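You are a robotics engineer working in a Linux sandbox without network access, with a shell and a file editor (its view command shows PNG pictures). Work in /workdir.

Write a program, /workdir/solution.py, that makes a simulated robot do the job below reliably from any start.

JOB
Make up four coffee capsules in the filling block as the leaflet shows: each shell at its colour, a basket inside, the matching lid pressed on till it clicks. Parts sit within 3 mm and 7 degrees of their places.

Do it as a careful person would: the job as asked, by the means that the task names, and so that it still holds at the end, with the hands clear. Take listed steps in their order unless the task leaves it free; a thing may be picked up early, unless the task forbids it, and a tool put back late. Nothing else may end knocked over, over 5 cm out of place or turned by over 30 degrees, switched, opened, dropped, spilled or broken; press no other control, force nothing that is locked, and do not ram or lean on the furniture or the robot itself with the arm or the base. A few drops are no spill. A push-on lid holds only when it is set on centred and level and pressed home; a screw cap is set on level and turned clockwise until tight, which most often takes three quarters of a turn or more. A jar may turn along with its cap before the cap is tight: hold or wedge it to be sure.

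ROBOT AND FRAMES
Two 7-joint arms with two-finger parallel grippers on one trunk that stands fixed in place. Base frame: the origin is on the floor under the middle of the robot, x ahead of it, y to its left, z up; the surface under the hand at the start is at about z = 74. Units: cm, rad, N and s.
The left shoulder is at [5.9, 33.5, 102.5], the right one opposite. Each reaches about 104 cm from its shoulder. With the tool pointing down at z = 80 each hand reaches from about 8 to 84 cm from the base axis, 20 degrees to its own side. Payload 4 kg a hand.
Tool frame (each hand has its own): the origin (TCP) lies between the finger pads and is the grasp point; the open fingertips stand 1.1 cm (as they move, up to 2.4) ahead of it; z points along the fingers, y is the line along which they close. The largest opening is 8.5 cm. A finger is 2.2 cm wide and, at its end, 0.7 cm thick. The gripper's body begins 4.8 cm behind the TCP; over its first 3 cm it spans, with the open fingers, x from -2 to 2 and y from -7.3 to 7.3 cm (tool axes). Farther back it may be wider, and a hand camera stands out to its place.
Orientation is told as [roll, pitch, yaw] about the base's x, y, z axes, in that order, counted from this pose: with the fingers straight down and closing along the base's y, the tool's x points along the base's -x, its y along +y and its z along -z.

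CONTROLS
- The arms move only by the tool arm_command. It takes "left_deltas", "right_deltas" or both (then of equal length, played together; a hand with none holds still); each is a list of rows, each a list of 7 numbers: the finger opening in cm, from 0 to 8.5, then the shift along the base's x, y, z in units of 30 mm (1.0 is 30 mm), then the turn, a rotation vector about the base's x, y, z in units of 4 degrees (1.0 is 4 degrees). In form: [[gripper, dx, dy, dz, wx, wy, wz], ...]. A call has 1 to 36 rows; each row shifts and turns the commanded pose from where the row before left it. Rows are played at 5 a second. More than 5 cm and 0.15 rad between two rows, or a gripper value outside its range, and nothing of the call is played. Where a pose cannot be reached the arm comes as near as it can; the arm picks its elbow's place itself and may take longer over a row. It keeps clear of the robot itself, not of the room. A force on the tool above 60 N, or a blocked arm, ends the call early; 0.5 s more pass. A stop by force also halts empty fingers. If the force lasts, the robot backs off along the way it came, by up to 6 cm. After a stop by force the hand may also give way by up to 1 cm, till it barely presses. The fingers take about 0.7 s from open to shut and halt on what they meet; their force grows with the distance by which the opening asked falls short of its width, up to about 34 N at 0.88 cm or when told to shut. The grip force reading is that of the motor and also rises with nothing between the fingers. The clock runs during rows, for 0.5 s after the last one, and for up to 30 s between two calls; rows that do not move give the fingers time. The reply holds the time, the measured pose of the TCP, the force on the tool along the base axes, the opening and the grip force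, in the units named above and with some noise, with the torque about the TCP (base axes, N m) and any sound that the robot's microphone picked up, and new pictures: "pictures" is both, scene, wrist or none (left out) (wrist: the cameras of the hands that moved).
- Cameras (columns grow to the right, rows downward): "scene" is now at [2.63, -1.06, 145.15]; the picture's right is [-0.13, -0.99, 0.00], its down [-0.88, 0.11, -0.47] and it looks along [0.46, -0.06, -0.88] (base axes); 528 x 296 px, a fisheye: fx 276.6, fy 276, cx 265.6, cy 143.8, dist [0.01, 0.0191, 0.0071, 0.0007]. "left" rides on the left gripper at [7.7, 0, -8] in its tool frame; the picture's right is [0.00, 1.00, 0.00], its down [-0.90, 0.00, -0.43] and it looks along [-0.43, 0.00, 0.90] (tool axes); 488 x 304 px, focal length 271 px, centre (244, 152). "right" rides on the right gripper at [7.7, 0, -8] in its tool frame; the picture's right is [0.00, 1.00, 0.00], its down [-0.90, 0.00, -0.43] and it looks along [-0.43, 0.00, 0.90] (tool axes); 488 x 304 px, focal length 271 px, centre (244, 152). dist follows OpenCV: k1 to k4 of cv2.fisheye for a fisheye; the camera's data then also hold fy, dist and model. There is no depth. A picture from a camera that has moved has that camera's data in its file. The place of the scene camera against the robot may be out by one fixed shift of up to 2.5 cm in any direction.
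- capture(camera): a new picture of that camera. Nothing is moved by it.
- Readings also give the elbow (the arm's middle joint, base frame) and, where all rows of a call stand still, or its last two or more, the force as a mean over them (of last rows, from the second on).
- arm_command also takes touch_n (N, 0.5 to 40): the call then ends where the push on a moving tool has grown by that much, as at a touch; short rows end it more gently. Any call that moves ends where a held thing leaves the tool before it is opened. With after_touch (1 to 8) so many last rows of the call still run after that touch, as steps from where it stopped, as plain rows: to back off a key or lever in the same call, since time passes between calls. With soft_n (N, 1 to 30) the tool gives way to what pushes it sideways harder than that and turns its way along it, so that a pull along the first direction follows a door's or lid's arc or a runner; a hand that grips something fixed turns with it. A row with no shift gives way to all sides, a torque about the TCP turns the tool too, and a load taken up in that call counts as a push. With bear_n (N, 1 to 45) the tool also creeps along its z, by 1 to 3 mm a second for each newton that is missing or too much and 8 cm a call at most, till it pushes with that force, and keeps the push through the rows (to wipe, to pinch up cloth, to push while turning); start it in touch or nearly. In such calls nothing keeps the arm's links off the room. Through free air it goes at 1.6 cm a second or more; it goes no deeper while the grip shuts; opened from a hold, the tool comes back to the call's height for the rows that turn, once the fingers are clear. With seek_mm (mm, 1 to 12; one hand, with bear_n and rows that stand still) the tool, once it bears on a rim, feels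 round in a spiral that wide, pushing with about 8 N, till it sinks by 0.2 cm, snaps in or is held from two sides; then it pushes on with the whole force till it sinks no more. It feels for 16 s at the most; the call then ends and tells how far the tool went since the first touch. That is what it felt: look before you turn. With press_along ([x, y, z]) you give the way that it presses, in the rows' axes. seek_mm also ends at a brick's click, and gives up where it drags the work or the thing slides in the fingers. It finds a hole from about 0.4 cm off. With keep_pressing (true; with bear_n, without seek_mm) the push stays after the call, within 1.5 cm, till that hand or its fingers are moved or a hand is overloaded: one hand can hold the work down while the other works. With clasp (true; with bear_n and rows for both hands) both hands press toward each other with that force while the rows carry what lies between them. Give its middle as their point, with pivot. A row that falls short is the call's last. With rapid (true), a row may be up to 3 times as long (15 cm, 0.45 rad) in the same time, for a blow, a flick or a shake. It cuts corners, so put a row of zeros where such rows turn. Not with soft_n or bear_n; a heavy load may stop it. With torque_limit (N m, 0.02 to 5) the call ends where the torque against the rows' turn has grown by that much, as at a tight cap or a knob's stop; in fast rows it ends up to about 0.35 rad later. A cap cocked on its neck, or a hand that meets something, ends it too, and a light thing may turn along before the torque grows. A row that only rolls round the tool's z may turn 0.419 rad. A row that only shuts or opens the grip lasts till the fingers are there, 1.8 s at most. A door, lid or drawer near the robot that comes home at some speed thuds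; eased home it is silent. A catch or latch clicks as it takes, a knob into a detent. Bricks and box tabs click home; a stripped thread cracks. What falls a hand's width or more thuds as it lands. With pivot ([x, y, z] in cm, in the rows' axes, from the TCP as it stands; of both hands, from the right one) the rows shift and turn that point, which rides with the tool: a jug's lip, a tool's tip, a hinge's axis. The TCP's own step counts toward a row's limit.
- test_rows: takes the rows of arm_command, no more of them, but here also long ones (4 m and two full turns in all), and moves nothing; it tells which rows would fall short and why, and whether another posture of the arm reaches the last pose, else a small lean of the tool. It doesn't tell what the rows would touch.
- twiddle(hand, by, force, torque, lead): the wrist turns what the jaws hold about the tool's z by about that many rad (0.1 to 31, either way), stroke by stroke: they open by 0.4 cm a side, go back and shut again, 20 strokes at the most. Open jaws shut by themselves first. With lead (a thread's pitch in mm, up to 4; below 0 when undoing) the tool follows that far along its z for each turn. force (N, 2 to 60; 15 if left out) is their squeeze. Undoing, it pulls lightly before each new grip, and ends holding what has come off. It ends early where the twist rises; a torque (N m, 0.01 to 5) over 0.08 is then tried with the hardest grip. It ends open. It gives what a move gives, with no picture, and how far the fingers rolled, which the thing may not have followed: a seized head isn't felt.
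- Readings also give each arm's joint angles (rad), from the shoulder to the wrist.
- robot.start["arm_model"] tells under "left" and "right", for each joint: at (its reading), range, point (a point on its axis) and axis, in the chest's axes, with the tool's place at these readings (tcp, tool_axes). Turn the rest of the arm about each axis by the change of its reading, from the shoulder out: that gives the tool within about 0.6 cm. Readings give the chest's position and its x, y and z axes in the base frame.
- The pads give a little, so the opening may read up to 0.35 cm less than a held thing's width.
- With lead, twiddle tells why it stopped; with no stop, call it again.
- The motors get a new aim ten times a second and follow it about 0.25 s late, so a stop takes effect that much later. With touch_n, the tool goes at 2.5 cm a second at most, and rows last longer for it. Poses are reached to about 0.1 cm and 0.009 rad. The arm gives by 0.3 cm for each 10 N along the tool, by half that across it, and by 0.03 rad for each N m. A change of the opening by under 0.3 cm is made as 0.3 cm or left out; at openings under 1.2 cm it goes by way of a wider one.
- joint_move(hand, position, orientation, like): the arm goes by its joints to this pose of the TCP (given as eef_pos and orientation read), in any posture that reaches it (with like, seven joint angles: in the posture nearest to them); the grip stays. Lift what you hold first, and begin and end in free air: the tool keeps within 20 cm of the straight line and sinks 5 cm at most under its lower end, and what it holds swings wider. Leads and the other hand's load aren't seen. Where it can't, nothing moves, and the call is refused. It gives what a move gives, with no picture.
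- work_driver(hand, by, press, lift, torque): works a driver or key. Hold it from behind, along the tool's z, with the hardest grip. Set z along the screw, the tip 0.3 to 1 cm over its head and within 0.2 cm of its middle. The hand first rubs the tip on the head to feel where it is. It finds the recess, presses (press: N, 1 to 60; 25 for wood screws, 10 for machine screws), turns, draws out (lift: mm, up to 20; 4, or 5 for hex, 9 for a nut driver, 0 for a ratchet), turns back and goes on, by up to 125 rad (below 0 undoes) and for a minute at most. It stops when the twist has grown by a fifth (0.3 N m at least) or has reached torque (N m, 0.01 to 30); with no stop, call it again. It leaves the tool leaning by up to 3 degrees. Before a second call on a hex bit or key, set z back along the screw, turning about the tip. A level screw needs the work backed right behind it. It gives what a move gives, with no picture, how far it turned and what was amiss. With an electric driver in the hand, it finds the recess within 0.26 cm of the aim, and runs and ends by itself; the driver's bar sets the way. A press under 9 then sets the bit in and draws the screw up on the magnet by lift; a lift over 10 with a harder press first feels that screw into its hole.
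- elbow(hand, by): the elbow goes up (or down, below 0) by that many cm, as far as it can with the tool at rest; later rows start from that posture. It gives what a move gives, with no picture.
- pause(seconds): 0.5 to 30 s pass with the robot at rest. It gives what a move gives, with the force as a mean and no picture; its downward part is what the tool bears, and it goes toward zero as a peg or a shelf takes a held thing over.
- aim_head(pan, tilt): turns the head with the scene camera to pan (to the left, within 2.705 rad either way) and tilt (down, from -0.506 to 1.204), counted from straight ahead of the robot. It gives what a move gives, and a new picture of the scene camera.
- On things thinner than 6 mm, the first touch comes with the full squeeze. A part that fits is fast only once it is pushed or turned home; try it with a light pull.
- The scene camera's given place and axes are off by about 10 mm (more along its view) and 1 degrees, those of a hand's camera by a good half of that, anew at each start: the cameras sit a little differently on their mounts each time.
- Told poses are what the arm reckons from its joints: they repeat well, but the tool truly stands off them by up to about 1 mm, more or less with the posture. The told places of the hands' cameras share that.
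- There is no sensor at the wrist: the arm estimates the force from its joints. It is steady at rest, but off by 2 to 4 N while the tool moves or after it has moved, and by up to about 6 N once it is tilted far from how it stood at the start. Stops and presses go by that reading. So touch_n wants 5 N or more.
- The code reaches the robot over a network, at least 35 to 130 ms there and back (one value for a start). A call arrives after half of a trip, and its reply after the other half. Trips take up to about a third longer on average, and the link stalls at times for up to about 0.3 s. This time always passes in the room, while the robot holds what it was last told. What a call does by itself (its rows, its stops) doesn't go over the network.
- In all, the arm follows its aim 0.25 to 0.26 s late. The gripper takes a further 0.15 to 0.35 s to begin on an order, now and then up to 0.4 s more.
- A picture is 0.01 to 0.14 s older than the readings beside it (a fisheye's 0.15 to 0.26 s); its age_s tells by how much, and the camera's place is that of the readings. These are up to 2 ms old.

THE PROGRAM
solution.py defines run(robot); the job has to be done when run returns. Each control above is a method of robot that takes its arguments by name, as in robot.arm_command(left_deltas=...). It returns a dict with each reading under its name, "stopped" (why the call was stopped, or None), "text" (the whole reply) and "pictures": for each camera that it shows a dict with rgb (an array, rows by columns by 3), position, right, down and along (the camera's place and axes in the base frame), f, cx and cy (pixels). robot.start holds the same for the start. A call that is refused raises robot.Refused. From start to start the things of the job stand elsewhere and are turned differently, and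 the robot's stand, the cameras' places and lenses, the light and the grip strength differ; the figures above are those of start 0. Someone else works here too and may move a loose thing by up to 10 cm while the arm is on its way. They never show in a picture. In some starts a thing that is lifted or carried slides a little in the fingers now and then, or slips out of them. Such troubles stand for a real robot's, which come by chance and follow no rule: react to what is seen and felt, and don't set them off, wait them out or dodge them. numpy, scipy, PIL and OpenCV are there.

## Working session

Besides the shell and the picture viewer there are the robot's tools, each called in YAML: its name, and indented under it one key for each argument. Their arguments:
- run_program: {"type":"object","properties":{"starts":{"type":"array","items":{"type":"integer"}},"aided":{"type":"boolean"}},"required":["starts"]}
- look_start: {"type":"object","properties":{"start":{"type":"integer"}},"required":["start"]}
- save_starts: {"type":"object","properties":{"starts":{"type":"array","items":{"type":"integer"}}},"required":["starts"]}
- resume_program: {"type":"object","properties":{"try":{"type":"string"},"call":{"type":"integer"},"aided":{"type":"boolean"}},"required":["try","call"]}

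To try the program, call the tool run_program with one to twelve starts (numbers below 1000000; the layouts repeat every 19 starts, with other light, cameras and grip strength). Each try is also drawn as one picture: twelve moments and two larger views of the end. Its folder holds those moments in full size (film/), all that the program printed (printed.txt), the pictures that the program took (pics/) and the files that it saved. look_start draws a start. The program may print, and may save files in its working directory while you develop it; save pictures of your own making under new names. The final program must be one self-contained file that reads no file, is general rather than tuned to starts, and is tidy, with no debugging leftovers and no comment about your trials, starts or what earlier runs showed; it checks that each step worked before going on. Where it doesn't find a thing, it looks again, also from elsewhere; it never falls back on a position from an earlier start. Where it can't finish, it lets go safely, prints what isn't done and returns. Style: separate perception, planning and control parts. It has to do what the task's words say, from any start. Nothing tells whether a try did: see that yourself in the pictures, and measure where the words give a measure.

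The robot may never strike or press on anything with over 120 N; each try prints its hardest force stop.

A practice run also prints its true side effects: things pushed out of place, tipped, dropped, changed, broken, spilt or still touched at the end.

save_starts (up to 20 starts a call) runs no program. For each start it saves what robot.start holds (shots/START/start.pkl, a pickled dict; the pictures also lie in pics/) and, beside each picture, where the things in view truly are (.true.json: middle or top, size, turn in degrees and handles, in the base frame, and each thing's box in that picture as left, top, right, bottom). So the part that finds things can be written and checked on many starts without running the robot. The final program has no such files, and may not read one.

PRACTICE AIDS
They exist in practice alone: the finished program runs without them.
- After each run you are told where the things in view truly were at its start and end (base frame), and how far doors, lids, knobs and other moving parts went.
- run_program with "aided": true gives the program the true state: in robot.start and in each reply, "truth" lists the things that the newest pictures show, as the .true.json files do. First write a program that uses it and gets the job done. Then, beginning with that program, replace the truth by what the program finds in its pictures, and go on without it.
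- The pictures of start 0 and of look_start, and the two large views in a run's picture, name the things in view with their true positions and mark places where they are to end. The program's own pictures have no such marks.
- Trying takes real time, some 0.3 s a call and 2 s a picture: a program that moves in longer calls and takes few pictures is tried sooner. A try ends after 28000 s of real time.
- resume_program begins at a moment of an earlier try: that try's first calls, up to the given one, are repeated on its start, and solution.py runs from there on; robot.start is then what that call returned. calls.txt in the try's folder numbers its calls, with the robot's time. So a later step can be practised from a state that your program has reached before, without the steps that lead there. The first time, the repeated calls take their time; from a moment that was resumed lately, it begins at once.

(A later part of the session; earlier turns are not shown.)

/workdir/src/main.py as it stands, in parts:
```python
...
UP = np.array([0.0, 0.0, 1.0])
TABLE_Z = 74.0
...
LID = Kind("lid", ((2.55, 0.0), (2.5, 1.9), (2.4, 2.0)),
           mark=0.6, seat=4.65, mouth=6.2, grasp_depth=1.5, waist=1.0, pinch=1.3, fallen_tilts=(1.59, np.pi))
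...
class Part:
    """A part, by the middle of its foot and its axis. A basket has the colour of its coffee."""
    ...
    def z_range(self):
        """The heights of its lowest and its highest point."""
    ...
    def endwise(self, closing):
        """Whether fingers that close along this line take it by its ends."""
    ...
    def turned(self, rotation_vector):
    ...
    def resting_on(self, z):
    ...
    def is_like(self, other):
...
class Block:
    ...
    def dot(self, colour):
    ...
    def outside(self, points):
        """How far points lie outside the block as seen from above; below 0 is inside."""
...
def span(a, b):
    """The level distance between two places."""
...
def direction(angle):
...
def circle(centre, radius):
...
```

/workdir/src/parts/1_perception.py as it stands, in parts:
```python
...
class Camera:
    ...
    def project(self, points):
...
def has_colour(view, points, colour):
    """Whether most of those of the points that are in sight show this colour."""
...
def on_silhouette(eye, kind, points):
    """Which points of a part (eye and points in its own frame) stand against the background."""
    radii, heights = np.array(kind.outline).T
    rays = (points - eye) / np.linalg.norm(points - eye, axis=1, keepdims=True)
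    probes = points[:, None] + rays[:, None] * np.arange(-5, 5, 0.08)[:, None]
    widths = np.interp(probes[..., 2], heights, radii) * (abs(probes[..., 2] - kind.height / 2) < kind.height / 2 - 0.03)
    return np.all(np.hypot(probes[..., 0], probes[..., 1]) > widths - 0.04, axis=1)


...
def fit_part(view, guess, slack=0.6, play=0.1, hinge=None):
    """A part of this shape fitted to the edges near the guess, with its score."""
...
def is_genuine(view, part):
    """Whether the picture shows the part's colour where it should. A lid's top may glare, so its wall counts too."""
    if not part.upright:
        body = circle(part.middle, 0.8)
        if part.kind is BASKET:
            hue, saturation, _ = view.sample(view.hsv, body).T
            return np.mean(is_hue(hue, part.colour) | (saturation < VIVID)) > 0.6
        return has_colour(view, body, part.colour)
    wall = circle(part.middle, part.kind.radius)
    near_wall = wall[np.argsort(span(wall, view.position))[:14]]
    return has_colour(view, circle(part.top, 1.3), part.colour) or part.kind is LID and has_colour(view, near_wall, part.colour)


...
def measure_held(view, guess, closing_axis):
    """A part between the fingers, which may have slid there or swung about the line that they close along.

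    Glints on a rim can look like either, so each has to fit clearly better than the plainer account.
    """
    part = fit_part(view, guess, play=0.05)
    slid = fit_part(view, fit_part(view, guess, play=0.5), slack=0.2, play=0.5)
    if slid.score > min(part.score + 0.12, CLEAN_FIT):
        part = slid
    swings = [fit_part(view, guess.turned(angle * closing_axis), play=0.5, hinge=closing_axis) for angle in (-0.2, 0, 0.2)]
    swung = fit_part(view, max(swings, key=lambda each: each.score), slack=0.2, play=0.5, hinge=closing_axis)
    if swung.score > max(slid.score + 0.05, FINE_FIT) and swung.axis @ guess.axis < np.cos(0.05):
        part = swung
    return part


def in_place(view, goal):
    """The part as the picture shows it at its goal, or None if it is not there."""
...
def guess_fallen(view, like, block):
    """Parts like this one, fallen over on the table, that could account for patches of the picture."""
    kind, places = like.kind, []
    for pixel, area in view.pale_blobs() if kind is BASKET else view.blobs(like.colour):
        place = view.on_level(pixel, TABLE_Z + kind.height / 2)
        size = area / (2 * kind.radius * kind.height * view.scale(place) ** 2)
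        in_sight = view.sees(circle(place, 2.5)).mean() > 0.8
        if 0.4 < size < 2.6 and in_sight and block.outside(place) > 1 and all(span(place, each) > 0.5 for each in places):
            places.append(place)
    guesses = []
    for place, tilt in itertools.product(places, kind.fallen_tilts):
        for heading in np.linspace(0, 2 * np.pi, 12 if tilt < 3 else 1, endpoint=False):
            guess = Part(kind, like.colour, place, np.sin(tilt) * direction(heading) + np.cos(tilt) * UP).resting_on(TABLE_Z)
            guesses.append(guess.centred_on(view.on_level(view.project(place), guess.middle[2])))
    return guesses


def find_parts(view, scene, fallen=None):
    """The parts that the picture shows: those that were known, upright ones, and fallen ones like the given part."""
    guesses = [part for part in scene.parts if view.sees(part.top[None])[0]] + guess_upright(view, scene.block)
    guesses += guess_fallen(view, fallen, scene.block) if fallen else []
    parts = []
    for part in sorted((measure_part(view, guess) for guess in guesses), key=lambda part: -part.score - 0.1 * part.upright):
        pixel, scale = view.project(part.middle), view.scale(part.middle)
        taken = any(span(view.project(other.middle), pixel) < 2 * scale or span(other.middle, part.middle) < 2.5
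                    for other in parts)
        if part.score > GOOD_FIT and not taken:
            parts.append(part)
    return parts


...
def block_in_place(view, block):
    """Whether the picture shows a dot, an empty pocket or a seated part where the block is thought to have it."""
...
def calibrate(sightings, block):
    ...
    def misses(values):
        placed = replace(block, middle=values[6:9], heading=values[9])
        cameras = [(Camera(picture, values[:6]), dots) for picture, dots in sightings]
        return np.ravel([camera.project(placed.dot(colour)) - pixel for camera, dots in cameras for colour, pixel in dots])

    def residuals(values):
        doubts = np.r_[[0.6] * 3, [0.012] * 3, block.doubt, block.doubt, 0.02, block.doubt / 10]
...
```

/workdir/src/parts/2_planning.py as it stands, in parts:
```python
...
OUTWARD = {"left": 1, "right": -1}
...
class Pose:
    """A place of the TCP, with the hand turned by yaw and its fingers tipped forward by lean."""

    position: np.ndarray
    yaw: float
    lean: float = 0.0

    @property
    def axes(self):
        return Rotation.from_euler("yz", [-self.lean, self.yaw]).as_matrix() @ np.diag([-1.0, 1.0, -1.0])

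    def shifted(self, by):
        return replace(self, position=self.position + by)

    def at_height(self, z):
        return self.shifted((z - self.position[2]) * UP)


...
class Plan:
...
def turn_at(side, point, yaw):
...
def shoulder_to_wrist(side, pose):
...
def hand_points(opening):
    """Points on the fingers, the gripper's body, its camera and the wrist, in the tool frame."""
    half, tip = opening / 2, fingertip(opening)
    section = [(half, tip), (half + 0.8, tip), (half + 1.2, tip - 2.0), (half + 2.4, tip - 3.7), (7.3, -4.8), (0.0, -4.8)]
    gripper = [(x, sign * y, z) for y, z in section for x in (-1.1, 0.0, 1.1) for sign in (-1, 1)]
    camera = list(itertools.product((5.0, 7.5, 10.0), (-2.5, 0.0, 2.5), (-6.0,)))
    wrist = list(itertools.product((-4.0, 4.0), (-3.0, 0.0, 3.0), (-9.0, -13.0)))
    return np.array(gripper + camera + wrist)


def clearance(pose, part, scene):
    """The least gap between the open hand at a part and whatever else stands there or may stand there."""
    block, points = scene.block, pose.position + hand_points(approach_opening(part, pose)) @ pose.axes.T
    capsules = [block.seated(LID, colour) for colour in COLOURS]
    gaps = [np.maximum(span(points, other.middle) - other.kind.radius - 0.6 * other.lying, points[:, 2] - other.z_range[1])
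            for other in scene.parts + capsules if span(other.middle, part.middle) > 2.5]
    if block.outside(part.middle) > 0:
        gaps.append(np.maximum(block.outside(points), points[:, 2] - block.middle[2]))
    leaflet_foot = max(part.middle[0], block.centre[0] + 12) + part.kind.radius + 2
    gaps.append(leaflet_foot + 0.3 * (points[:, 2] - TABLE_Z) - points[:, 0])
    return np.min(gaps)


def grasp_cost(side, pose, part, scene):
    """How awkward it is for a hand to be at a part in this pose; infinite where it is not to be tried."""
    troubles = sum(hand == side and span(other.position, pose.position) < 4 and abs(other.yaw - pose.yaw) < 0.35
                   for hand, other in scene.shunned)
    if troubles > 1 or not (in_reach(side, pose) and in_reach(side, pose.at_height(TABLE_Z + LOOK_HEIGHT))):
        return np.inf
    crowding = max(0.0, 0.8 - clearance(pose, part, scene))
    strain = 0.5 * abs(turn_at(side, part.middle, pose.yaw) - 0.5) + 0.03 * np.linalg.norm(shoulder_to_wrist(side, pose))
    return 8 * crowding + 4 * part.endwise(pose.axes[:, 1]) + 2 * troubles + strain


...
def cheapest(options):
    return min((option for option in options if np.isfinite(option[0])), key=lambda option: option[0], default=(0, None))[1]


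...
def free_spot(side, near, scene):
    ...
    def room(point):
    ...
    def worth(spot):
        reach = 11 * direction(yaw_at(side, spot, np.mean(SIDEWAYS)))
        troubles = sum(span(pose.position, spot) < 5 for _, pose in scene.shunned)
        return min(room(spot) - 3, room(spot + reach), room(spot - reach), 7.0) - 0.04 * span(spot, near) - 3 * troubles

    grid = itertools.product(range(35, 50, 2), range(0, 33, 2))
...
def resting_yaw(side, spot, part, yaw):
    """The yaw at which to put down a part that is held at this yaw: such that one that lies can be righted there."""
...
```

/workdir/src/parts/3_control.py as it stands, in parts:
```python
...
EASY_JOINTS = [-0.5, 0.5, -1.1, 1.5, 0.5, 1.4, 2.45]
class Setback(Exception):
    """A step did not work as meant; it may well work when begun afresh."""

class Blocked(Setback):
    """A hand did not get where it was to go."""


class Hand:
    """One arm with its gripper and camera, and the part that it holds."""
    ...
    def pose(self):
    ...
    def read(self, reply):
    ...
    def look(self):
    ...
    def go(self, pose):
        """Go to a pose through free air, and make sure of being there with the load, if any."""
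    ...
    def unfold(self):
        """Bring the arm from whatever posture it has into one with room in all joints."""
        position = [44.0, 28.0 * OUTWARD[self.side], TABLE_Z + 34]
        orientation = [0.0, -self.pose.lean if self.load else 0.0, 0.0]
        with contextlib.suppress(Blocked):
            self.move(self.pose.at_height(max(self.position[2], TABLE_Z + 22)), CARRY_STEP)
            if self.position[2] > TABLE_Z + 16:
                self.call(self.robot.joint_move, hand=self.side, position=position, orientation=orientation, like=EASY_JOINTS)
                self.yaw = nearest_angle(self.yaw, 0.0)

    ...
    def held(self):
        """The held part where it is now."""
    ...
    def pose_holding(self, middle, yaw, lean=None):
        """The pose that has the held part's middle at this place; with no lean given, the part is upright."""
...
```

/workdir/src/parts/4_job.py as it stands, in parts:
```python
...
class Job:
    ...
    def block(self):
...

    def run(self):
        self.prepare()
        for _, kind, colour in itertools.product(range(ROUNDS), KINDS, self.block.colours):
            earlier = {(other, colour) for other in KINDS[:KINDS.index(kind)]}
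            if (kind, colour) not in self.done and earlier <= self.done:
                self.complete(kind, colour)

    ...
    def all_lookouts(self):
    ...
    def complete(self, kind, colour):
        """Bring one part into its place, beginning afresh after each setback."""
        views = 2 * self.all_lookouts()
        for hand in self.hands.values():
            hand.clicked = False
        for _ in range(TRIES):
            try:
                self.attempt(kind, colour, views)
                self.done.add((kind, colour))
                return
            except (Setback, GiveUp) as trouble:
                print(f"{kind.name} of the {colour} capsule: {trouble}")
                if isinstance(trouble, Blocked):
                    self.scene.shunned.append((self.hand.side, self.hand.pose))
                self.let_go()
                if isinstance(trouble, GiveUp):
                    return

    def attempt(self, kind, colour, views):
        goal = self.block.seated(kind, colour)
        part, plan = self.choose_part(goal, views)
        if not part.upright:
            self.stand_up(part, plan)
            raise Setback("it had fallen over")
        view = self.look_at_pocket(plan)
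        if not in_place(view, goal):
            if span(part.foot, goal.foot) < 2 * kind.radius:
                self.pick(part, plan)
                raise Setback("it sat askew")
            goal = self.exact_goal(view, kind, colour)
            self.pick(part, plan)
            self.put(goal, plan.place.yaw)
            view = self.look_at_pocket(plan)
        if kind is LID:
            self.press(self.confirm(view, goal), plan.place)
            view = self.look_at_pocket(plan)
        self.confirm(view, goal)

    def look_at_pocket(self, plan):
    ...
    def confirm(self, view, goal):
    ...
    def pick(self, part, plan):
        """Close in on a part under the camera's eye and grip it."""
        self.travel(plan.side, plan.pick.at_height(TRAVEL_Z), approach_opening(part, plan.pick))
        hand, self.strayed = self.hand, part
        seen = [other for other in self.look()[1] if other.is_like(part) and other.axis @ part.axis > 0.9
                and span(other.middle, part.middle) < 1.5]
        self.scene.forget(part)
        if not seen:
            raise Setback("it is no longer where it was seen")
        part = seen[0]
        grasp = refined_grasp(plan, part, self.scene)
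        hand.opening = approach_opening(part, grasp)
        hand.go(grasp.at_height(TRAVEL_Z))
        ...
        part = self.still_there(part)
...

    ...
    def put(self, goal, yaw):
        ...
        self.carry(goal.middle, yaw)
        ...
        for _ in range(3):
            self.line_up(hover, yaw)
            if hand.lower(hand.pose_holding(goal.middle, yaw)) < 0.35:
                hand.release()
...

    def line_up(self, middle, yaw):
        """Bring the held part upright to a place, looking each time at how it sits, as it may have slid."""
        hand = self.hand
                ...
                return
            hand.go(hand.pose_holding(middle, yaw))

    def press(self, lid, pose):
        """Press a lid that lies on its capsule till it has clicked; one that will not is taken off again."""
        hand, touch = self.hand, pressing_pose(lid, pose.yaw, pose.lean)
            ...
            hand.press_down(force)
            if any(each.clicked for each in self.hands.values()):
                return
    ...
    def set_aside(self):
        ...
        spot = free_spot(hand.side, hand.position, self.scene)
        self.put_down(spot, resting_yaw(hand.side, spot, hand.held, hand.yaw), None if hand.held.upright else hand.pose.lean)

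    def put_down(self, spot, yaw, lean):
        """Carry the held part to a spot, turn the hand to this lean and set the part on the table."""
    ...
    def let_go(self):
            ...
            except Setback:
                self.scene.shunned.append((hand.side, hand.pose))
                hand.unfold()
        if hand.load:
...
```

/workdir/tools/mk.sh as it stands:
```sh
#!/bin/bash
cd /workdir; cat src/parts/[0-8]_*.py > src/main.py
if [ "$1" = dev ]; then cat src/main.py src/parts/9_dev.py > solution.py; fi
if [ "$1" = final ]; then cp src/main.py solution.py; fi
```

```bash
cd /workdir; python3 - <<'E'
def sub(f,a,b,n=1):
    p='src/parts/'+f;s=open(p).read();assert s.count(a)==n,(f,a,s.count(a));open(p,'w').write(s.replace(a,b))
C,J='3_control.py','4_job.py'
sub(C,'''

class Blocked(Setback):
    """A hand did not get where it was to go."""
''','')
for f in (C,J):
    p='src/parts/'+f;s=open(p).read();s=s.replace('''                if isinstance(trouble, Blocked):
                    self.scene.shunned.append((self.hand.side, self.hand.pose))
''','''                self.shun_pose()
''');open(p,'w').write(s.replace('Blocked','Setback'))
sub(J,'''    def run(self):
''','''    @property
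    def clicked(self):
        return any(hand.clicked for hand in self.hands.values())

    def run(self):
''')
sub(J,'''        views = 2 * self.all_lookouts()
        for hand''','''        views = 2 * self.all_lookouts()
        self.scene.shunned.clear()
        for hand''')
sub(J,'''                self.attempt(kind, colour, views)
                self.done.add((kind, colour))
                return
''','''                if self.attempt(kind, colour, views):
                    self.done.add((kind, colour))
                    return
''')
sub(J,'''    def attempt(self, kind, colour, views):
''','''    def shun_pose(self):
        """Have later plans keep away from the hand's present pose, so that they do not meet the same trouble."""
        self.scene.shunned.append((self.hand.side, self.hand.pose))

    def attempt(self, kind, colour, views):
        """Put a part in its place, or first work on one that has fallen over; gives whether it is in place."""
''')
sub(J,'''            raise Setback("it had fallen over")
        view = self.look_at_pocket(plan)
        if not in_place(view, goal):''','''            return False
        view = self.look_at_pocket(plan)
        if not (self.clicked or in_place(view, goal)):''')
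sub(J,'''        self.confirm(view, goal)

''','''        self.confirm(view, goal)
        return True

''')
sub(J,'''        seen = [other for other in self.look()[1] if other.is_like(part) and other.axis @ part.axis > 0.9
                and span(other.middle, part.middle) < 1.5]''','''        seen = [other for other in self.look()[1] if other.is_like(part) and other.axis @ part.axis > 0.9
                and np.linalg.norm(other.middle - part.middle) < 1.4]''')
sub(J,'''            self.line_up(hover, yaw)
''','''            view = self.line_up(hover, yaw)
            if not block_in_place(view, self.block):
                raise Setback("the block is no longer where it was seen")
''')
sub(J,'''        """Bring the held part upright to a place, looking each time at how it sits, as it may have slid."""''','''        """Bring the held part upright to a place by sight, as it may have slid; gives the last picture."""''')
sub(J,'''                return
            hand.go(hand.pose_holding(middle, yaw))
''','''                break
            hand.go(hand.pose_holding(middle, yaw))
        return view
''')
sub(J,'''            if any(each.clicked for each in self.hands.values()):''','''            if self.clicked:''')
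sub(J,'''                self.scene.shunned.append((hand.side, hand.pose))
''','''                self.shun_pose()
''')
sub(J,'''        self.put_down(spot, resting_yaw(hand.side, spot, hand.held, hand.yaw), None if hand.held.upright else hand.pose.lean)''','''        lean = None if hand.held.upright else hand.pose.lean
        self.put_down(spot, resting_yaw(hand.side, spot, hand.held, hand.yaw), lean)''')
sub(C,'''        position = [44.0, 28.0 * OUTWARD[self.side], TABLE_Z + 34]
        orientation = [0.0, -self.pose.lean if self.load else 0.0, 0.0]
''','''        pose = {"position": [44.0, 28.0 * OUTWARD[self.side], TABLE_Z + 34],
                "orientation": [0.0, -self.pose.lean if self.load else 0.0, 0.0]}
''')
sub(C,'''hand=self.side, position=position, orientation=orientation, like=EASY_JOINTS)''','''hand=self.side, like=EASY_JOINTS, **pose)''')
P='1_perception.py'
sub(P,'''    widths = np.interp(probes[..., 2], heights, radii) * (abs(probes[..., 2] - kind.height / 2) < kind.height / 2 - 0.03)
''','''    within = abs(probes[..., 2] - kind.height / 2) < kind.height / 2 - 0.03
    widths = np.interp(probes[..., 2], heights, radii) * within
''')
sub(P,'''    wall = circle(part.middle, part.kind.radius)
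    near_wall = wall[np.argsort(span(wall, view.position))[:14]]
    return has_colour(view, circle(part.top, 1.3), part.colour) or part.kind is LID and has_colour(view, near_wall, part.colour)
''','''    if has_colour(view, circle(part.top, 1.3), part.colour):
        return True
    wall = circle(part.middle, part.kind.radius)
    return part.kind is LID and has_colour(view, wall[np.argsort(span(wall, view.position))[:14]], part.colour)
''')
sub(P,'''    swings = [fit_part(view, guess.turned(angle * closing_axis), play=0.5, hinge=closing_axis) for angle in (-0.2, 0, 0.2)]
''','''    swings = [fit_part(view, guess.turned(angle * closing_axis), play=0.5, hinge=closing_axis)
              for angle in (-0.2, 0.0, 0.2)]
''')
sub(P,'''        if 0.4 < size < 2.6 and in_sight and block.outside(place) > 1 and all(span(place, each) > 0.5 for each in places):
''','''        known = any(span(place, other) < 0.5 for other in places)
        if 0.4 < size < 2.6 and in_sight and block.outside(place) > 1 and not known:
''')
sub(P,'''            guess = Part(kind, like.colour, place, np.sin(tilt) * direction(heading) + np.cos(tilt) * UP).resting_on(TABLE_Z)
''','''            axis = np.sin(tilt) * direction(heading) + np.cos(tilt) * UP
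            guess = Part(kind, like.colour, place, axis).resting_on(TABLE_Z)
''')
sub(P,'''    parts = []
    for part in sorted((measure_part(view, guess) for guess in guesses), key=lambda part: -part.score - 0.1 * part.upright):
''','''    fits, parts = [measure_part(view, guess) for guess in guesses], []
    for part in sorted(fits, key=lambda part: -part.score - 0.1 * part.upright):
''')
sub(P,'''        return np.ravel([camera.project(placed.dot(colour)) - pixel for camera, dots in cameras for colour, pixel in dots])
''','''        return np.ravel([camera.project(placed.dot(colour)) - pixel
                         for camera, dots in cameras for colour, pixel in dots])
''')
Q='2_planning.py'
sub(Q,'''    section = [(half, tip), (half + 0.8, tip), (half + 1.2, tip - 2.0), (half + 2.4, tip - 3.7), (7.3, -4.8), (0.0, -4.8)]
''','''    section = [(half, tip), (half + 0.8, tip), (half + 1.2, tip - 2.0), (half + 2.4, tip - 3.7),
               (7.3, -4.8), (0.0, -4.8)]
''')
sub(Q,'''    gaps = [np.maximum(span(points, other.middle) - other.kind.radius - 0.6 * other.lying, points[:, 2] - other.z_range[1])
''','''    gaps = [np.maximum(span(points, other.middle) - other.kind.radius - 0.6 * other.lying,
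                       points[:, 2] - other.z_range[1])
''')
sub(Q,'''    strain = 0.5 * abs(turn_at(side, part.middle, pose.yaw) - 0.5) + 0.03 * np.linalg.norm(shoulder_to_wrist(side, pose))
    return 8 * crowding + 4 * part.endwise(pose.axes[:, 1]) + 2 * troubles + strain
''','''    twist = abs(turn_at(side, part.middle, pose.yaw) - 0.5)
    stretch = np.linalg.norm(shoulder_to_wrist(side, pose))
    return 8 * crowding + 4 * part.endwise(pose.axes[:, 1]) + 2 * troubles + 0.5 * twist + 0.03 * stretch
''')
sub(Q,'''    return min((option for option in options if np.isfinite(option[0])), key=lambda option: option[0], default=(0, None))[1]
''','''    """Of pairs of cost and plan, the plan that costs least; None if none will do."""
    cost, plan = min(options, key=lambda option: option[0], default=(np.inf, None))
    return plan if np.isfinite(cost) else None
''')
sub(Q,'''        return min(room(spot) - 3, room(spot + reach), room(spot - reach), 7.0) - 0.04 * span(spot, near) - 3 * troubles
''','''        space = min(room(spot) - 3, room(spot + reach), room(spot - reach), 7.0)
        return space - 0.04 * span(spot, near) - 3 * troubles
''')
E
awk 'length>120 {print FILENAME": "FNR": "length}' src/parts/[0-4]*.py; tools/mk.sh dev; python3 -c "import solution"; rm -rf __pycache__; sed -n 1,20p tools/sm.py
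```

```text
src/parts/2_planning.py: 222: 123
import sys,glob,re,pickle,numpy as np
for d in sorted(glob.glob(f'/workdir/runs/{sys.argv[1]}_*')):
    T=open(d+'/trace.txt').read().split('\n');L={}
    for l in T:
        m=re.match(r'    L (\S+) (\S+)',l)
        if m:L.setdefault(m[2],[]).append(float(m[1]))
    sc=[float(l.split()[4]) for l in T if l.startswith('    M') and 'err' in l]
    print(d.split('/')[-1],{k:(min(v),max(v)) for k,v in L.items()},'minscore',min(sc,default=0),'snaps',[l.split()[4].split('/')[-1][:5] for l in T if 'snap' in l],[l[l.index('heard'):][:30] for l in T if 'heard' in l and 'snap' not in l])
```

run_program:
  starts: [101,102,103,104,105,106,107,108,109,110]

```text
start 101: the program ran to its end; ended at 606 s after 375 calls; force stops 0; side effects: none; picture: runs/022_start101/film.png
truly, at the start (base frame, cm): filling block middle [57.3, 13.0, 75.7], turned 94.0 degrees; red capsule shell middle [63.9, 36.7, 75.8], turned 20.0 degrees; filled coffee basket middle [71.7, 27.2, 76.2], turned -103.0 degrees; yellow capsule shell middle [51.3, 36.6, 75.8], turned 86.0 degrees; filled coffee basket middle [69.8, 20.2, 76.2], turned -54.0 degrees; green capsule shell middle [72.2, 48.3, 75.8], turned 111.0 degrees; filled coffee basket middle [67.9, 7.6, 76.2], turned -40.0 degrees; blue capsule shell middle [37.1, 40.5, 75.8], turned 139.0 degrees; filled coffee basket middle [73.0, -1.3, 76.2], turned -171.0 degrees; red capsule lid middle [53.4, -10.9, 75.0], turned 85.0 degrees; yellow capsule lid middle [47.7, -18.7, 75.0], turned -33.0 degrees; green capsule lid middle [45.9, 6.3, 75.0], turned -30.0 degrees; blue capsule lid middle [63.5, -13.0, 75.0], turned -36.0 degrees
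truly, at the end (base frame, cm): filling block middle [57.3, 13.0, 75.7], turned 94.0 degrees; green capsule shell middle [56.8, 16.7, 77.4], turned 111.0 degrees; blue capsule shell middle [56.2, 24.2, 77.4], turned 133.0 degrees; red capsule lid middle [57.7, 1.7, 79.6], turned 94.0 degrees; yellow capsule lid middle [57.3, 9.3, 79.8], turned -13.0 degrees; green capsule lid middle [56.8, 16.7, 79.6], turned -14.0 degrees; blue capsule lid middle [56.2, 24.2, 79.6], turned 21.0 degrees
shell of the red capsule: the block is no longer where it was seen
all four capsules are made up
calls 376 sim 605.7 cpu 43

start 102: the program ran to its end; ended at 571 s after 350 calls; force stops 0; side effects: none; picture: runs/022_start102/film.png
truly, at the start (base frame, cm): filling block middle [54.8, -0.6, 75.7], turned -90.0 degrees; red capsule shell middle [58.9, 24.7, 75.8], turned -88.0 degrees; filled coffee basket middle [72.6, 15.0, 76.2], turned 171.0 degrees; yellow capsule shell middle [38.3, 10.3, 75.8], turned 56.0 degrees; filled coffee basket middle [65.6, -2.1, 76.2], turned -171.0 degrees; green capsule shell middle [60.1, 33.6, 75.8], turned -159.0 degrees; filled coffee basket middle [72.0, 0.0, 76.2], turned -16.0 degrees; blue capsule shell middle [46.5, 21.4, 75.8], turned 133.0 degrees; filled coffee basket middle [73.3, -9.9, 76.2], turned -67.0 degrees; red capsule lid middle [66.1, -22.8, 75.0], turned -29.0 degrees; yellow capsule lid middle [71.6, -36.7, 75.0], turned -15.0 degrees; green capsule lid middle [43.4, -28.7, 75.0], turned 53.0 degrees; blue capsule lid middle [44.4, -19.9, 75.0], turned -95.0 degrees
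truly, at the end (base frame, cm): filling block middle [54.8, -0.6, 75.7], turned -90.0 degrees; filled coffee basket middle [55.0, -11.9, 78.0], turned 144.0 degrees; yellow capsule shell middle [55.0, 3.2, 77.4], turned 94.0 degrees; green capsule shell middle [55.0, -4.3, 77.4], turned -153.0 degrees; filled coffee basket middle [54.9, 3.2, 78.0], turned -20.0 degrees; blue capsule shell middle [55.0, -11.8, 77.4], turned 152.0 degrees; filled coffee basket middle [55.0, -4.2, 78.0], turned -56.0 degrees; red capsule lid middle [55.0, 10.6, 79.6], turned -3.0 degrees; yellow capsule lid middle [55.0, 3.2, 79.6], turned 18.0 degrees; green capsule lid middle [55.0, -4.3, 79.6], turned 77.0 degrees; blue capsule lid middle [55.0, -11.8, 79.8], turned -90.0 degrees
all four capsules are made up
calls 351 sim 570.7 cpu 39

start 103: the program ran to its end; ended at 561 s after 350 calls; force stops 0; side effects: none; picture: runs/022_start103/film.png
truly, at the start (base frame, cm): filling block middle [52.9, -0.6, 75.7], turned -89.0 degrees; red capsule shell middle [65.4, 14.6, 75.8], turned 44.0 degrees; filled coffee basket middle [68.4, 6.1, 76.2], turned -94.0 degrees; yellow capsule shell middle [37.2, 10.5, 75.8], turned 168.0 degrees; filled coffee basket middle [68.4, -2.3, 76.2], turned -44.0 degrees; green capsule shell middle [46.6, 20.7, 75.8], turned -110.0 degrees; filled coffee basket middle [61.9, 3.7, 76.2], turned -172.0 degrees; blue capsule shell middle [59.5, 31.5, 75.8], turned 169.0 degrees; filled coffee basket middle [65.5, -13.4, 76.2], turned -24.0 degrees; red capsule lid middle [39.1, -35.3, 75.0], turned -97.0 degrees; yellow capsule lid middle [58.2, -39.2, 75.0], turned 57.0 degrees; green capsule lid middle [40.9, -23.0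, 75.0], turned 23.0 degrees; blue capsule lid middle [53.6, -25.6, 75.0], turned 176.0 degrees; leaflet middle [86.2, 8.4, 87.3], turned -94.0 degrees
truly, at the end (base frame, cm): filling block middle [52.9, -0.6, 75.7], turned -89.0 degrees; red capsule shell middle [53.0, 10.7, 77.4], turned 65.0 degrees; filled coffee basket middle [53.1, 3.2, 78.0], turned -105.0 degrees; yellow capsule shell middle [53.2, 3.2, 77.4], turned -149.0 degrees; filled coffee basket middle [53.4, -4.3, 78.0], turned -38.0 degrees; green capsule shell middle [53.4, -4.3, 77.4], turned -85.0 degrees; filled coffee basket middle [52.9, 10.7, 78.0], turned -170.0 degrees; blue capsule shell middle [53.5, -11.7, 77.4], turned 179.0 degrees; filled coffee basket middle [53.5, -11.7, 78.0], turned -18.0 degrees; red capsule lid middle [53.0, 10.7, 79.6], turned -56.0 degrees; yellow capsule lid middle [53.1, 3.2, 79.8], turned 96.0 degrees; green capsule lid middle [53.4, -4.3, 79.8], turned 37.0 degrees; blue capsule lid middle [53.5, -11.7, 79.6], turned -169.0 degrees
all four capsules are made up
calls 351 sim 560.5 cpu 41

start 104: the program ran to its end; ended at 981 s after 485 calls; force stops 0; side effects: none; picture: runs/022_start104/film.png
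truly, at the start (base frame, cm): filling block middle [54.2, -5.3, 75.7], turned -87.0 degrees; red capsule shell middle [68.3, 15.8, 75.8], turned -28.0 degrees; filled coffee basket middle [76.3, 5.2, 76.2], turned 32.0 degrees; yellow capsule shell middle [39.4, 6.9, 75.8], turned -154.0 degrees; filled coffee basket middle [74.4, -2.4, 76.2], turned 17.0 degrees; green capsule shell middle [56.1, 32.8, 75.8], turned -69.0 degrees; filled coffee basket middle [64.7, -17.7, 76.2], turned 143.0 degrees; blue capsule shell middle [43.5, 25.7, 75.8], turned -110.0 degrees; filled coffee basket middle [74.7, -8.9, 76.2], turned -2.0 degrees; red capsule lid middle [51.5, -41.5, 75.0], turned 42.0 degrees; yellow capsule lid middle [73.0, -27.9, 75.0], turned 99.0 degrees; green capsule lid middle [60.5, -34.4, 75.0], turned 0.0 degrees; blue capsule lid middle [74.0, -17.4, 75.0], turned -41.0 degrees
truly, at the end (base frame, cm): filling block middle [54.2, -5.3, 75.7], turned -87.0 degrees; filled coffee basket middle [73.1, -3.7, 76.1], turned -112.0 degrees; blue capsule shell middle [55.0, -16.5, 77.4], turned -156.0 degrees; red capsule lid middle [53.8, 5.9, 79.6], turned 91.0 degrees; yellow capsule lid middle [54.3, -1.5, 79.6], turned 128.0 degrees; green capsule lid middle [54.8, -9.0, 79.6], turned 27.0 degrees; blue capsule lid middle [74.0, -17.4, 75.0], turned -41.0 degrees
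basket of the blue capsule: the basket is not between the fingers
basket of the blue capsule: it is no longer where it was seen
basket of the blue capsule: it is no longer where it was seen
basket of the blue capsule: it is no longer where it was seen
basket of the blue capsule: it is no longer where it was seen
basket of the blue capsule: it is no longer where it was seen
basket of the blue capsule: it is no longer where it was seen
basket of the blue capsule: it is no longer where it was seen
basket of the blue capsule: it is no longer where it was seen
basket of the blue capsule: it is no longer where it was seen
basket of the blue capsule: it is no longer where it was seen
basket of the blue capsule: it is no longer where it was seen
basket of the blue capsule: it is no longer where it was seen
basket of the blue capsule: it is no longer where it was seen
basket of the blue capsule: it is no longer where it was seen
basket of the blue capsule: it is no longer where it was seen
basket of the blue capsule: it is no longer where it was seen
basket of the blue capsule: it is no longer where it was seen
basket of the blue capsule: it is no longer where it was seen
basket of the blue capsule: it is no longer where it was seen
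not done: basket of the blue capsule, lid of the blue capsule
calls 486 sim 980.7 cpu 127

start 105: the program ran to its end; ended at 563 s after 353 calls; force stops 0; side effects: none; picture: runs/022_start105/film.png
truly, at the start (base frame, cm): filling block middle [51.0, 4.5, 75.7], turned -90.0 degrees; red capsule shell middle [63.6, 24.2, 75.8], turned -172.0 degrees; filled coffee basket middle [61.9, 5.1, 76.2], turned -1.0 degrees; yellow capsule shell middle [55.0, 28.7, 75.8], turned 6.0 degrees; filled coffee basket middle [61.4, 11.7, 76.2], turned -4.0 degrees; green capsule shell middle [65.2, 36.8, 75.8], turned 132.0 degrees; filled coffee basket middle [65.3, -5.1, 76.2], turned 98.0 degrees; blue capsule shell middle [38.0, 28.8, 75.8], turned -89.0 degrees; filled coffee basket middle [66.3, -16.1, 76.2], turned -134.0 degrees; red capsule lid middle [42.7, -28.1, 75.0], turned 145.0 degrees; yellow capsule lid middle [66.5, -37.1, 75.0], turned 45.0 degrees; green capsule lid middle [39.1, -14.9, 75.0], turned -94.0 degrees; blue capsule lid middle [52.0, -20.2, 75.0], turned -165.0 degrees; leaflet middle [89.0, -0.2, 87.3], turned -85.0 degrees
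truly, at the end (base frame, cm): filling block middle [51.0, 4.5, 75.7], turned -90.0 degrees; red capsule shell middle [51.3, 15.7, 77.4], turned -162.0 degrees; filled coffee basket middle [51.4, 8.3, 78.0], turned -3.0 degrees; yellow capsule shell middle [51.3, 8.3, 77.4], turned 18.0 degrees; filled coffee basket middle [51.2, 15.7, 78.0], turned -4.0 degrees; green capsule shell middle [51.3, 0.8, 77.4], turned 134.0 degrees; filled coffee basket middle [51.3, 0.8, 78.0], turned 110.0 degrees; blue capsule shell middle [51.3, -6.7, 77.4], turned -62.0 degrees; filled coffee basket middle [51.2, -6.8, 78.0], turned -120.0 degrees; red capsule lid middle [51.3, 15.7, 79.6], turned -169.0 degrees; yellow capsule lid middle [51.3, 8.3, 79.6], turned 103.0 degrees; green capsule lid middle [51.3, 0.8, 79.8], turned -87.0 degrees; blue capsule lid middle [51.3, -6.7, 79.6], turned -150.0 degrees
shell of the blue capsule: it has moved
all four capsules are made up
calls 354 sim 563.0 cpu 43

start 106: the program ran to its end; ended at 557 s after 351 calls; force stops 0; side effects: none; picture: runs/022_start106/film.png
truly, at the start (base frame, cm): filling block middle [49.5, 7.8, 75.7], turned -93.0 degrees; red capsule shell middle [45.7, 30.0, 75.8], turned 36.0 degrees; filled coffee basket middle [69.1, 25.3, 76.2], turned 11.0 degrees; yellow capsule shell middle [29.8, 15.1, 75.8], turned -158.0 degrees; filled coffee basket middle [66.7, 18.2, 76.2], turned -27.0 degrees; green capsule shell middle [62.0, 32.5, 75.8], turned -161.0 degrees; filled coffee basket middle [60.3, 17.7, 76.2], turned 81.0 degrees; blue capsule shell middle [56.5, 48.8, 75.8], turned -47.0 degrees; filled coffee basket middle [65.7, 6.1, 76.2], turned 37.0 degrees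; red capsule lid middle [31.2, -21.8, 75.0], turned 154.0 degrees; yellow capsule lid middle [62.9, -25.8, 75.0], turned 123.0 degrees; green capsule lid middle [26.0, -2.0, 75.0], turned -97.0 degrees; blue capsule lid middle [63.1, -14.4, 75.0], turned -104.0 degrees; leaflet middle [84.6, 10.9, 87.3], turned -94.0 degrees
truly, at the end (base frame, cm): filling block middle [49.5, 7.8, 75.7], turned -93.0 degrees; red capsule shell middle [50.4, 19.0, 77.4], turned 41.0 degrees; filled coffee basket middle [49.2, -3.3, 78.0], turned -23.0 degrees; yellow capsule shell middle [50.1, 11.6, 77.4], turned -118.0 degrees; green capsule shell middle [49.6, 4.1, 77.4], turned -161.0 degrees; blue capsule shell middle [49.2, -3.3, 77.4], turned -64.0 degrees; red capsule lid middle [50.4, 19.0, 79.6], turned 180.0 degrees; yellow capsule lid middle [50.1, 11.6, 79.6], turned 167.0 degrees; green capsule lid middle [49.6, 4.1, 79.6], turned -70.0 degrees; blue capsule lid middle [49.2, -3.3, 79.6], turned -99.0 degrees
all four capsules are made up
calls 352 sim 557.1 cpu 39

start 107: the program ran to its end; ended at 556 s after 350 calls; force stops 0; side effects: none; picture: runs/022_start107/film.png
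truly, at the start (base frame, cm): filling block middle [53.4, 0.3, 75.7], turned -95.0 degrees; red capsule shell middle [57.5, 23.3, 75.8], turned -120.0 degrees; filled coffee basket middle [66.5, 12.2, 76.2], turned 103.0 degrees; yellow capsule shell middle [45.6, 27.1, 75.8], turned 93.0 degrees; filled coffee basket middle [74.6, 15.7, 76.2], turned 162.0 degrees; green capsule shell middle [65.7, 30.0, 75.8], turned 110.0 degrees; filled coffee basket middle [68.0, 6.0, 76.2], turned -86.0 degrees; blue capsule shell middle [45.8, 39.0, 75.8], turned 9.0 degrees; filled coffee basket middle [74.6, -5.5, 76.2], turned 17.0 degrees; red capsule lid middle [43.2, -27.6, 75.0], turned 19.0 degrees; yellow capsule lid middle [62.6, -34.7, 75.0], turned -132.0 degrees; green capsule lid middle [38.6, -17.4, 75.0], turned 97.0 degrees; blue capsule lid middle [72.2, -21.7, 75.0], turned 92.0 degrees
truly, at the end (base frame, cm): filling block middle [53.4, 0.3, 75.7], turned -95.0 degrees; yellow capsule shell middle [54.1, 4.1, 77.4], turned 106.0 degrees; filled coffee basket middle [52.8, -10.7, 78.0], turned 133.0 degrees; green capsule shell middle [53.4, -3.4, 77.4], turned 114.0 degrees; filled coffee basket middle [54.1, 4.1, 78.0], turned -94.0 degrees; blue capsule shell middle [52.7, -10.8, 77.4], turned 4.0 degrees; filled coffee basket middle [53.3, -3.3, 78.0], turned 26.0 degrees; red capsule lid middle [54.6, 11.5, 79.6], turned 58.0 degrees; yellow capsule lid middle [54.1, 4.1, 79.8], turned -98.0 degrees; green capsule lid middle [53.4, -3.4, 79.6], turned 103.0 degrees; blue capsule lid middle [52.7, -10.8, 79.6], turned 108.0 degrees
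all four capsules are made up
calls 351 sim 556.4 cpu 38

start 108: the program ran to its end; ended at 605 s after 370 calls; force stops 0; side effects: none; picture: runs/022_start108/film.png
truly, at the start (base frame, cm): filling block middle [52.5, 9.5, 75.7], turned -92.0 degrees; red capsule shell middle [57.0, 32.6, 75.8], turned -106.0 degrees; filled coffee basket middle [66.0, 28.0, 76.2], turned -108.0 degrees; yellow capsule shell middle [31.3, 26.6, 75.8], turned 23.0 degrees; filled coffee basket middle [62.6, 19.1, 76.2], turned -175.0 degrees; green capsule shell middle [40.4, 27.5, 75.8], turned -34.0 degrees; filled coffee basket middle [65.2, 8.4, 76.2], turned 100.0 degrees; blue capsule shell middle [49.4, 52.7, 75.8], turned 67.0 degrees; filled coffee basket middle [63.1, -10.9, 76.2], turned -114.0 degrees; red capsule lid middle [42.1, -20.9, 75.0], turned -107.0 degrees; yellow capsule lid middle [51.8, -28.3, 75.0], turned 48.0 degrees; green capsule lid middle [35.9, -1.2, 75.0], turned -161.0 degrees; blue capsule lid middle [51.0, -12.1, 75.0], turned 160.0 degrees
truly, at the end (base frame, cm): filling block middle [52.5, 9.5, 75.7], turned -92.0 degrees; red capsule shell middle [53.2, 20.7, 77.4], turned -104.0 degrees; filled coffee basket middle [52.3, -1.8, 78.0], turned -139.0 degrees; yellow capsule shell middle [52.9, 13.3, 77.4], turned 45.0 degrees; green capsule shell middle [52.7, 5.7, 77.4], turned -22.0 degrees; blue capsule shell middle [52.4, -1.7, 77.4], turned 47.0 degrees; red capsule lid middle [53.1, 20.7, 79.8], turned -71.0 degrees; yellow capsule lid middle [52.9, 13.4, 79.8], turned 98.0 degrees; green capsule lid middle [52.7, 5.6, 79.8], turned -143.0 degrees; blue capsule lid middle [52.4, -1.7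, 79.6], turned -173.0 degrees
shell of the yellow capsule: it has moved
basket of the yellow capsule: it is not seen in its place
all four capsules are made up
calls 371 sim 605.1 cpu 44

start 109: the program ran to its end; ended at 558 s after 352 calls; force stops 0; side effects: none; picture: runs/022_start109/film.png
truly, at the start (base frame, cm): filling block middle [52.2, 5.0, 75.7], turned -90.0 degrees; red capsule shell middle [59.7, 31.3, 75.8], turned 1.0 degrees; filled coffee basket middle [62.6, 15.4, 76.2], turned 57.0 degrees; yellow capsule shell middle [41.8, 19.6, 75.8], turned -58.0 degrees; filled coffee basket middle [62.2, 6.8, 76.2], turned -101.0 degrees; green capsule shell middle [52.6, 46.7, 75.8], turned 64.0 degrees; filled coffee basket middle [61.3, -3.1, 76.2], turned -86.0 degrees; blue capsule shell middle [36.3, 34.7, 75.8], turned 25.0 degrees; filled coffee basket middle [70.2, 8.3, 76.2], turned 109.0 degrees; red capsule lid middle [46.6, -23.1, 75.0], turned 178.0 degrees; yellow capsule lid middle [48.6, -31.2, 75.0], turned 72.0 degrees; green capsule lid middle [36.8, -2.8, 75.0], turned -7.0 degrees; blue capsule lid middle [62.8, -22.1, 75.0], turned 157.0 degrees
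truly, at the end (base frame, cm): filling block middle [52.2, 5.0, 75.7], turned -90.0 degrees; yellow capsule shell middle [52.5, 8.8, 77.4], turned -30.0 degrees; filled coffee basket middle [52.5, 8.9, 78.0], turned -103.0 degrees; green capsule shell middle [52.5, 1.3, 77.4], turned 46.0 degrees; filled coffee basket middle [52.4, 1.3, 78.0], turned -83.0 degrees; blue capsule shell middle [52.4, -6.2, 77.4], turned 27.0 degrees; filled coffee basket middle [52.4, -6.2, 78.0], turned 89.0 degrees; red capsule lid middle [52.4, 16.2, 79.6], turned -145.0 degrees; yellow capsule lid middle [52.5, 8.8, 79.6], turned 123.0 degrees; green capsule lid middle [52.5, 1.4, 79.8], turned -15.0 degrees; blue capsule lid middle [52.4, -6.2, 79.6], turned 177.0 degrees
all four capsules are made up
calls 353 sim 558.0 cpu 40

start 110: the program ran to its end; ended at 540 s after 351 calls; force stops 0; side effects: none; picture: runs/022_start110/film.png
truly, at the start (base frame, cm): filling block middle [58.2, -3.7, 75.7], turned -75.0 degrees; red capsule shell middle [72.7, 24.4, 75.8], turned -19.0 degrees; filled coffee basket middle [74.7, 5.7, 76.2], turned -58.0 degrees; yellow capsule shell middle [42.1, 19.7, 75.8], turned -76.0 degrees; filled coffee basket middle [76.9, -3.6, 76.2], turned -83.0 degrees; green capsule shell middle [63.3, 33.0, 75.8], turned 100.0 degrees; filled coffee basket middle [74.9, -11.3, 76.2], turned 122.0 degrees; blue capsule shell middle [59.8, 23.7, 75.8], turned 25.0 degrees; filled coffee basket middle [72.7, -18.9, 76.2], turned -154.0 degrees; red capsule lid middle [45.0, -29.0, 75.0], turned 15.0 degrees; yellow capsule lid middle [70.4, -38.1, 75.0], turned -86.0 degrees; green capsule lid middle [58.6, -30.9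, 75.0], turned 55.0 degrees; blue capsule lid middle [67.1, -28.7, 75.0], turned -83.0 degrees
truly, at the end (base frame, cm): filling block middle [58.2, -3.7, 75.7], turned -75.0 degrees; red capsule shell middle [55.5, 7.2, 77.4], turned 5.0 degrees; filled coffee basket middle [55.4, 7.2, 78.0], turned -64.0 degrees; yellow capsule shell middle [57.5, 0.0, 77.4], turned -99.0 degrees; filled coffee basket middle [57.5, 0.1, 78.0], turned -74.0 degrees; green capsule shell middle [59.5, -7.3, 77.4], turned 54.0 degrees; filled coffee basket middle [59.4, -7.3, 78.0], turned 130.0 degrees; red capsule lid middle [55.5, 7.2, 79.6], turned 46.0 degrees; yellow capsule lid middle [57.5, 0.1, 79.8], turned -43.0 degrees; green capsule lid middle [59.4, -7.2, 79.8], turned 61.0 degrees; blue capsule lid middle [61.4, -14.5, 79.6], turned -74.0 degrees
all four capsules are made up
calls 352 sim 539.9 cpu 36
```

```bash
cd /workdir; T=runs/022_start104/trace.txt; n=$(grep -n "not between" $T | head -1 | cut -d: -f1); sed -n "$((n-5)),$((n+22))p" $T | cut -c1-200; echo; T=runs/022_start108/trace.txt; grep -B17 -A8 "not seen in" $T | cut -c1-200; echo;  grep -B8 "block is no" runs/022_start101/trace.txt | cut -c1-160
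```

```text
219 353.9 blue basket pick/still_there/look l [75.82, 5.17, 79.78] [0.0, -0.201, 0.115] F [-1.3, -1.3, -0.8] gap 5.25 0.0  
    M still_there basket score 0.83 moved [-0.   -0.01 -0.  ] tilt 0.0
220 355.7 blue basket pick/grip/set_opening l [75.83, 5.13, 79.82] [0.0, -0.202, 0.115] F [-0.9, -1.2, 1.5] gap 3.89 22.5  
221 357.5 blue basket put/carry/go l [75.83, 5.1, 87.26] [-0.002, -0.201, 0.113] F [1.2, 0.6, -2.6] gap 3.89 21.7  
222 361.3 blue basket put/carry/go l [65.14, -11.62, 87.27] [0.002, -0.204, -0.15] F [0.6, -0.1, 0.1] gap 3.39 0.0 stopped in row 17 (left hand): the held thing left the tool; the comma 
    !! basket of the blue capsule: the basket is not between the fingers
223 363.1 blue basket choose_part/travel/go l [57.2, -5.49, 99.99] [-0.002, -0.002, -0.349] F [-0.7, -2.0, -0.9] gap 8.47 0.0  
224 363.8 blue basket choose_part/look/look l [57.19, -5.55, 99.96] [-0.002, 0.0, -0.349] F [-0.4, -1.0, -0.1] gap 8.53 0.2  
    P ['br.b [54.2 -1.5 78. ] 1.00', 'br.b [54.8 -9.1 78.1] 1.00', 'bl.s [ 55.1 -16.5  77.4] 0.98', 'gr.l [ 60.5 -34.3  75. ] 0.96', 'bl.l [ 74.  -17.4  75. ] 0.96', 'br.b [53.8  5.9 78. ] 0.92', 'ye.
225 370.6 blue basket park/travel/go l [35.91, 48.08, 99.98] [-0.004, 0.002, 0.749] F [0.3, 0.3, -0.1] gap 8.53 0.1  
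226 375.5 blue basket pick/travel/go r [72.17, -3.75, 85.96] [0.0, -0.1, -0.054] F [0.5, -0.3, 0.3] gap 5.31 0.1  
227 376.3 blue basket pick/look/look r [72.14, -3.73, 85.9] [0.0, -0.1, -0.054] F [0.0, -0.2, 0.4] gap 5.31 0.0  
    P ['bl.l [ 74.  -17.4  75. ] 0.95']
    !! basket of the blue capsule: it is no longer where it was seen
228 378.2 blue basket choose_part/travel/go r [65.93, -6.94, 99.95] [-0.003, -0.003, 0.117] F [1.4, -0.2, 0.3] gap 8.53 0.0  
229 378.9 blue basket choose_part/look/look r [65.97, -6.95, 100.02] [-0.005, -0.004, 0.115] F [1.2, 0.1, 0.7] gap 8.53 0.2  
    P ['ye.l [ 73.1 -28.   75. ] 0.94', 'bl.l [ 74.  -17.5  75. ] 0.93']
230 383.3 blue basket choose_part/travel/go r [39.96, -4.15, 110.0] [0.004, 0.0, 0.415] F [0.3, 0.0, 1.2] gap 8.53 0.0  
231 384.1 blue basket choose_part/look/look r [39.99, -4.1, 110.02] [0.005, 0.003, 0.415] F [0.2, 0.2, 1.3] gap 8.53 0.0  
    P ['gr.l [ 60.6 -34.4  75. ] 1.00', 'bl.s [ 55.1 -16.5  77.4] 0.99', 'ye.l [ 73.1 -27.9  75. ] 0.95', 'br.b [54.8 -9.1 78.1] 0.82', 'br.b [54.1 -1.5 78.1] 0.73', 'br.b [53.8  5.9 78. ] 0.72', 'br.
232 389.7 blue basket pick/travel/go r [56.81, -3.77, 97.92] [-0.005, 0.101, -1.236] F [-0.7, -0.7, 0.9] gap 5.31 0.0  
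233 393.1 blue basket pick/travel/go r [73.57, -3.51, 85.95] [-0.007, 0.203, -2.888] F [0.5, -0.4, 1.1] gap 5.31 0.1  
234 393.8 blue basket pick/look/look r [73.56, -3.48, 85.93] [-0.007, 0.204, -2.885] F [0.3, -0.4, 0.7] gap 5.31 0.0  
    P ['bl.l [ 74.1 -17.5  75. ] 0.97']
    !! basket of the blue capsule: it is no longer where it was seen
235 397.3 blue basket choose_part/travel/go r [69.68, -5.31, 92.9] [0.002, 0.103, -1.386] F [0.2, 0.3, 1.4] gap 8.53 0.0  
236 400.4 blue basket choose_part/travel/go r [65.72, -7.14, 100.01] [0.001, -0.004, 0.119] F [-0.7, 0.7, 0.1] gap 8.53 0.0  
237 401.2 blue basket choose_part/look/look r [65.72, -7.15, 99.93] [0.001, -0.004, 0.117] F [-0.3, 0.6, 0.2] gap 8.53 0.0  

181 284.9 yellow basket pick/grip/set_opening l [65.42, 8.5, 79.68] [0.001, 0.0, 0.107] F [-1.5, 1.2, 0.0] gap 3.88 18.6  
182 286.7 yellow basket put/carry/go l [65.45, 8.51, 87.21] [0.001, 0.0, 0.107] F [-1.7, 1.3, -0.7] gap 3.88 18.6  
183 288.5 yellow basket put/carry/go l [60.5, 13.14, 87.16] [0.0, 0.0, 0.138] F [-1.6, 0.2, 0.5] gap 3.88 18.1  
184 290.3 yellow basket put/carry/go l [53.04, 13.25, 87.1] [0.002, 0.002, 0.098] F [-0.7, 0.6, 0.0] gap 3.88 18.3  
185 291.1 yellow basket put/line_up/look l [53.05, 13.24, 87.07] [0.002, 0.004, 0.098] F [-0.6, 0.5, 0.1] gap 3.88 18.1  
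    M held basket score 0.99 moved [-0.05 -0.    0.05] tilt 0.2
186 292.1 yellow basket put/line_up/go l [53.01, 13.39, 85.46] [-0.002, -0.007, 0.091] F [-1.6, 0.5, 0.9] gap 3.88 18.5  
187 292.9 yellow basket put/line_up/look l [53.01, 13.39, 85.44] [-0.003, -0.007, 0.091] F [-1.5, 0.5, 0.8] gap 3.88 18.3  
    M held basket score 0.96 moved [ 0.01 -0.03 -0.03] tilt 0.5
188 297.1 yellow basket put/lower/lower l [53.01, 13.36, 81.54] [0.002, 0.005, 0.094] F [-2.3, 2.0, 2.0] gap 3.88 16.8  
    L -0.02 basket
189 298.6 yellow basket put/release/set_opening l [53.02, 13.36, 81.54] [0.002, 0.005, 0.094] F [-2.3, 2.0, 1.8] gap 4.84 0.0  
190 299.6 yellow basket travel/rise/go l [53.02, 13.35, 86.04] [0.002, 0.005, 0.096] F [-2.1, 1.4, 0.2] gap 4.84 0.0  
191 300.9 yellow basket look_at_pocket/travel/go l [52.86, 13.27, 85.94] [0.002, 0.005, 0.096] F [-2.1, 1.2, 0.5] gap 6.56 0.1  
192 301.7 yellow basket look_at_pocket/look/look l [52.86, 13.27, 85.93] [0.002, 0.005, 0.096] F [-2.2, 1.2, 0.5] gap 6.56 0.1  
    P ['br.b [53.3 20.6 78. ] 0.96', 'gr.s [52.8  5.7 77.4] 0.87']
    M in_place basket score 0.00 moved [-0.05  0.06 -0.03] tilt 0.0
    !! basket of the yellow capsule: it is not seen in its place
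193 303.9 yellow basket choose_part/travel/go l [49.31, 14.93, 99.99] [-0.003, -0.011, -0.107] F [-1.2, 2.5, 1.5] gap 8.53 0.1  
194 304.7 yellow basket choose_part/look/look l [49.32, 14.93, 99.99] [-0.003, -0.009, -0.107] F [-1.3, 2.5, 1.4] gap 8.53 0.1  
    P ['gr.s [52.8  5.7 77.4] 0.99', 'bl.l [ 51.2 -12.1  75. ] 0.94', 'br.b [53.3 20.7 78.1] 0.94', 'bl.s [52.6 -1.8 77.4] 0.92', 'br.b [ 63.3 -10.9  76.1] 0.91', 'br.b [53.  13.4 78.1] 0.89']
195 309.4 yellow basket look_at_pocket/travel/go l [52.76, 13.2, 86.02] [0.002, 0.005, 0.49] F [-1.1, 1.1, 0.4] gap 6.52 0.1  
196 310.1 yellow basket look_at_pocket/look/look l [52.77, 13.21, 86.05] [0.002, 0.005, 0.49] F [-1.1, 1.2, 0.4] gap 6.52 0.1  
    P ['gr.s [52.8  5.7 77.4] 0.96', 'br.b [52.9 13.4 78.1] 0.89']
    M in_place basket score 0.90 moved [ 0.12  0.11 -0.02] tilt 0.0
    M in_place basket score 0.90 moved [ 0.12  0.11 -0.02] tilt 0.0

    M in_place basket score 0.00 moved [0. 0. 0.] tilt 0.0
    M in_place lid score 0.00 moved [0. 0. 0.] tilt 0.0
    M in_place shell score 0.00 moved [0. 0. 0.] tilt 0.0
    M in_place basket score 0.00 moved [0. 0. 0.] tilt 0.0
    M in_place lid score 0.00 moved [0. 0. 0.] tilt 0.0
    M in_place shell score 0.00 moved [0. 0. 0.] tilt 0.0
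    M in_place basket score 0.00 moved [0. 0. 0.] tilt 0.0
    M in_place lid score 0.00 moved [0. 0. 0.] tilt 0.0
    !! shell of the red capsule: the block is no longer where it was seen
```

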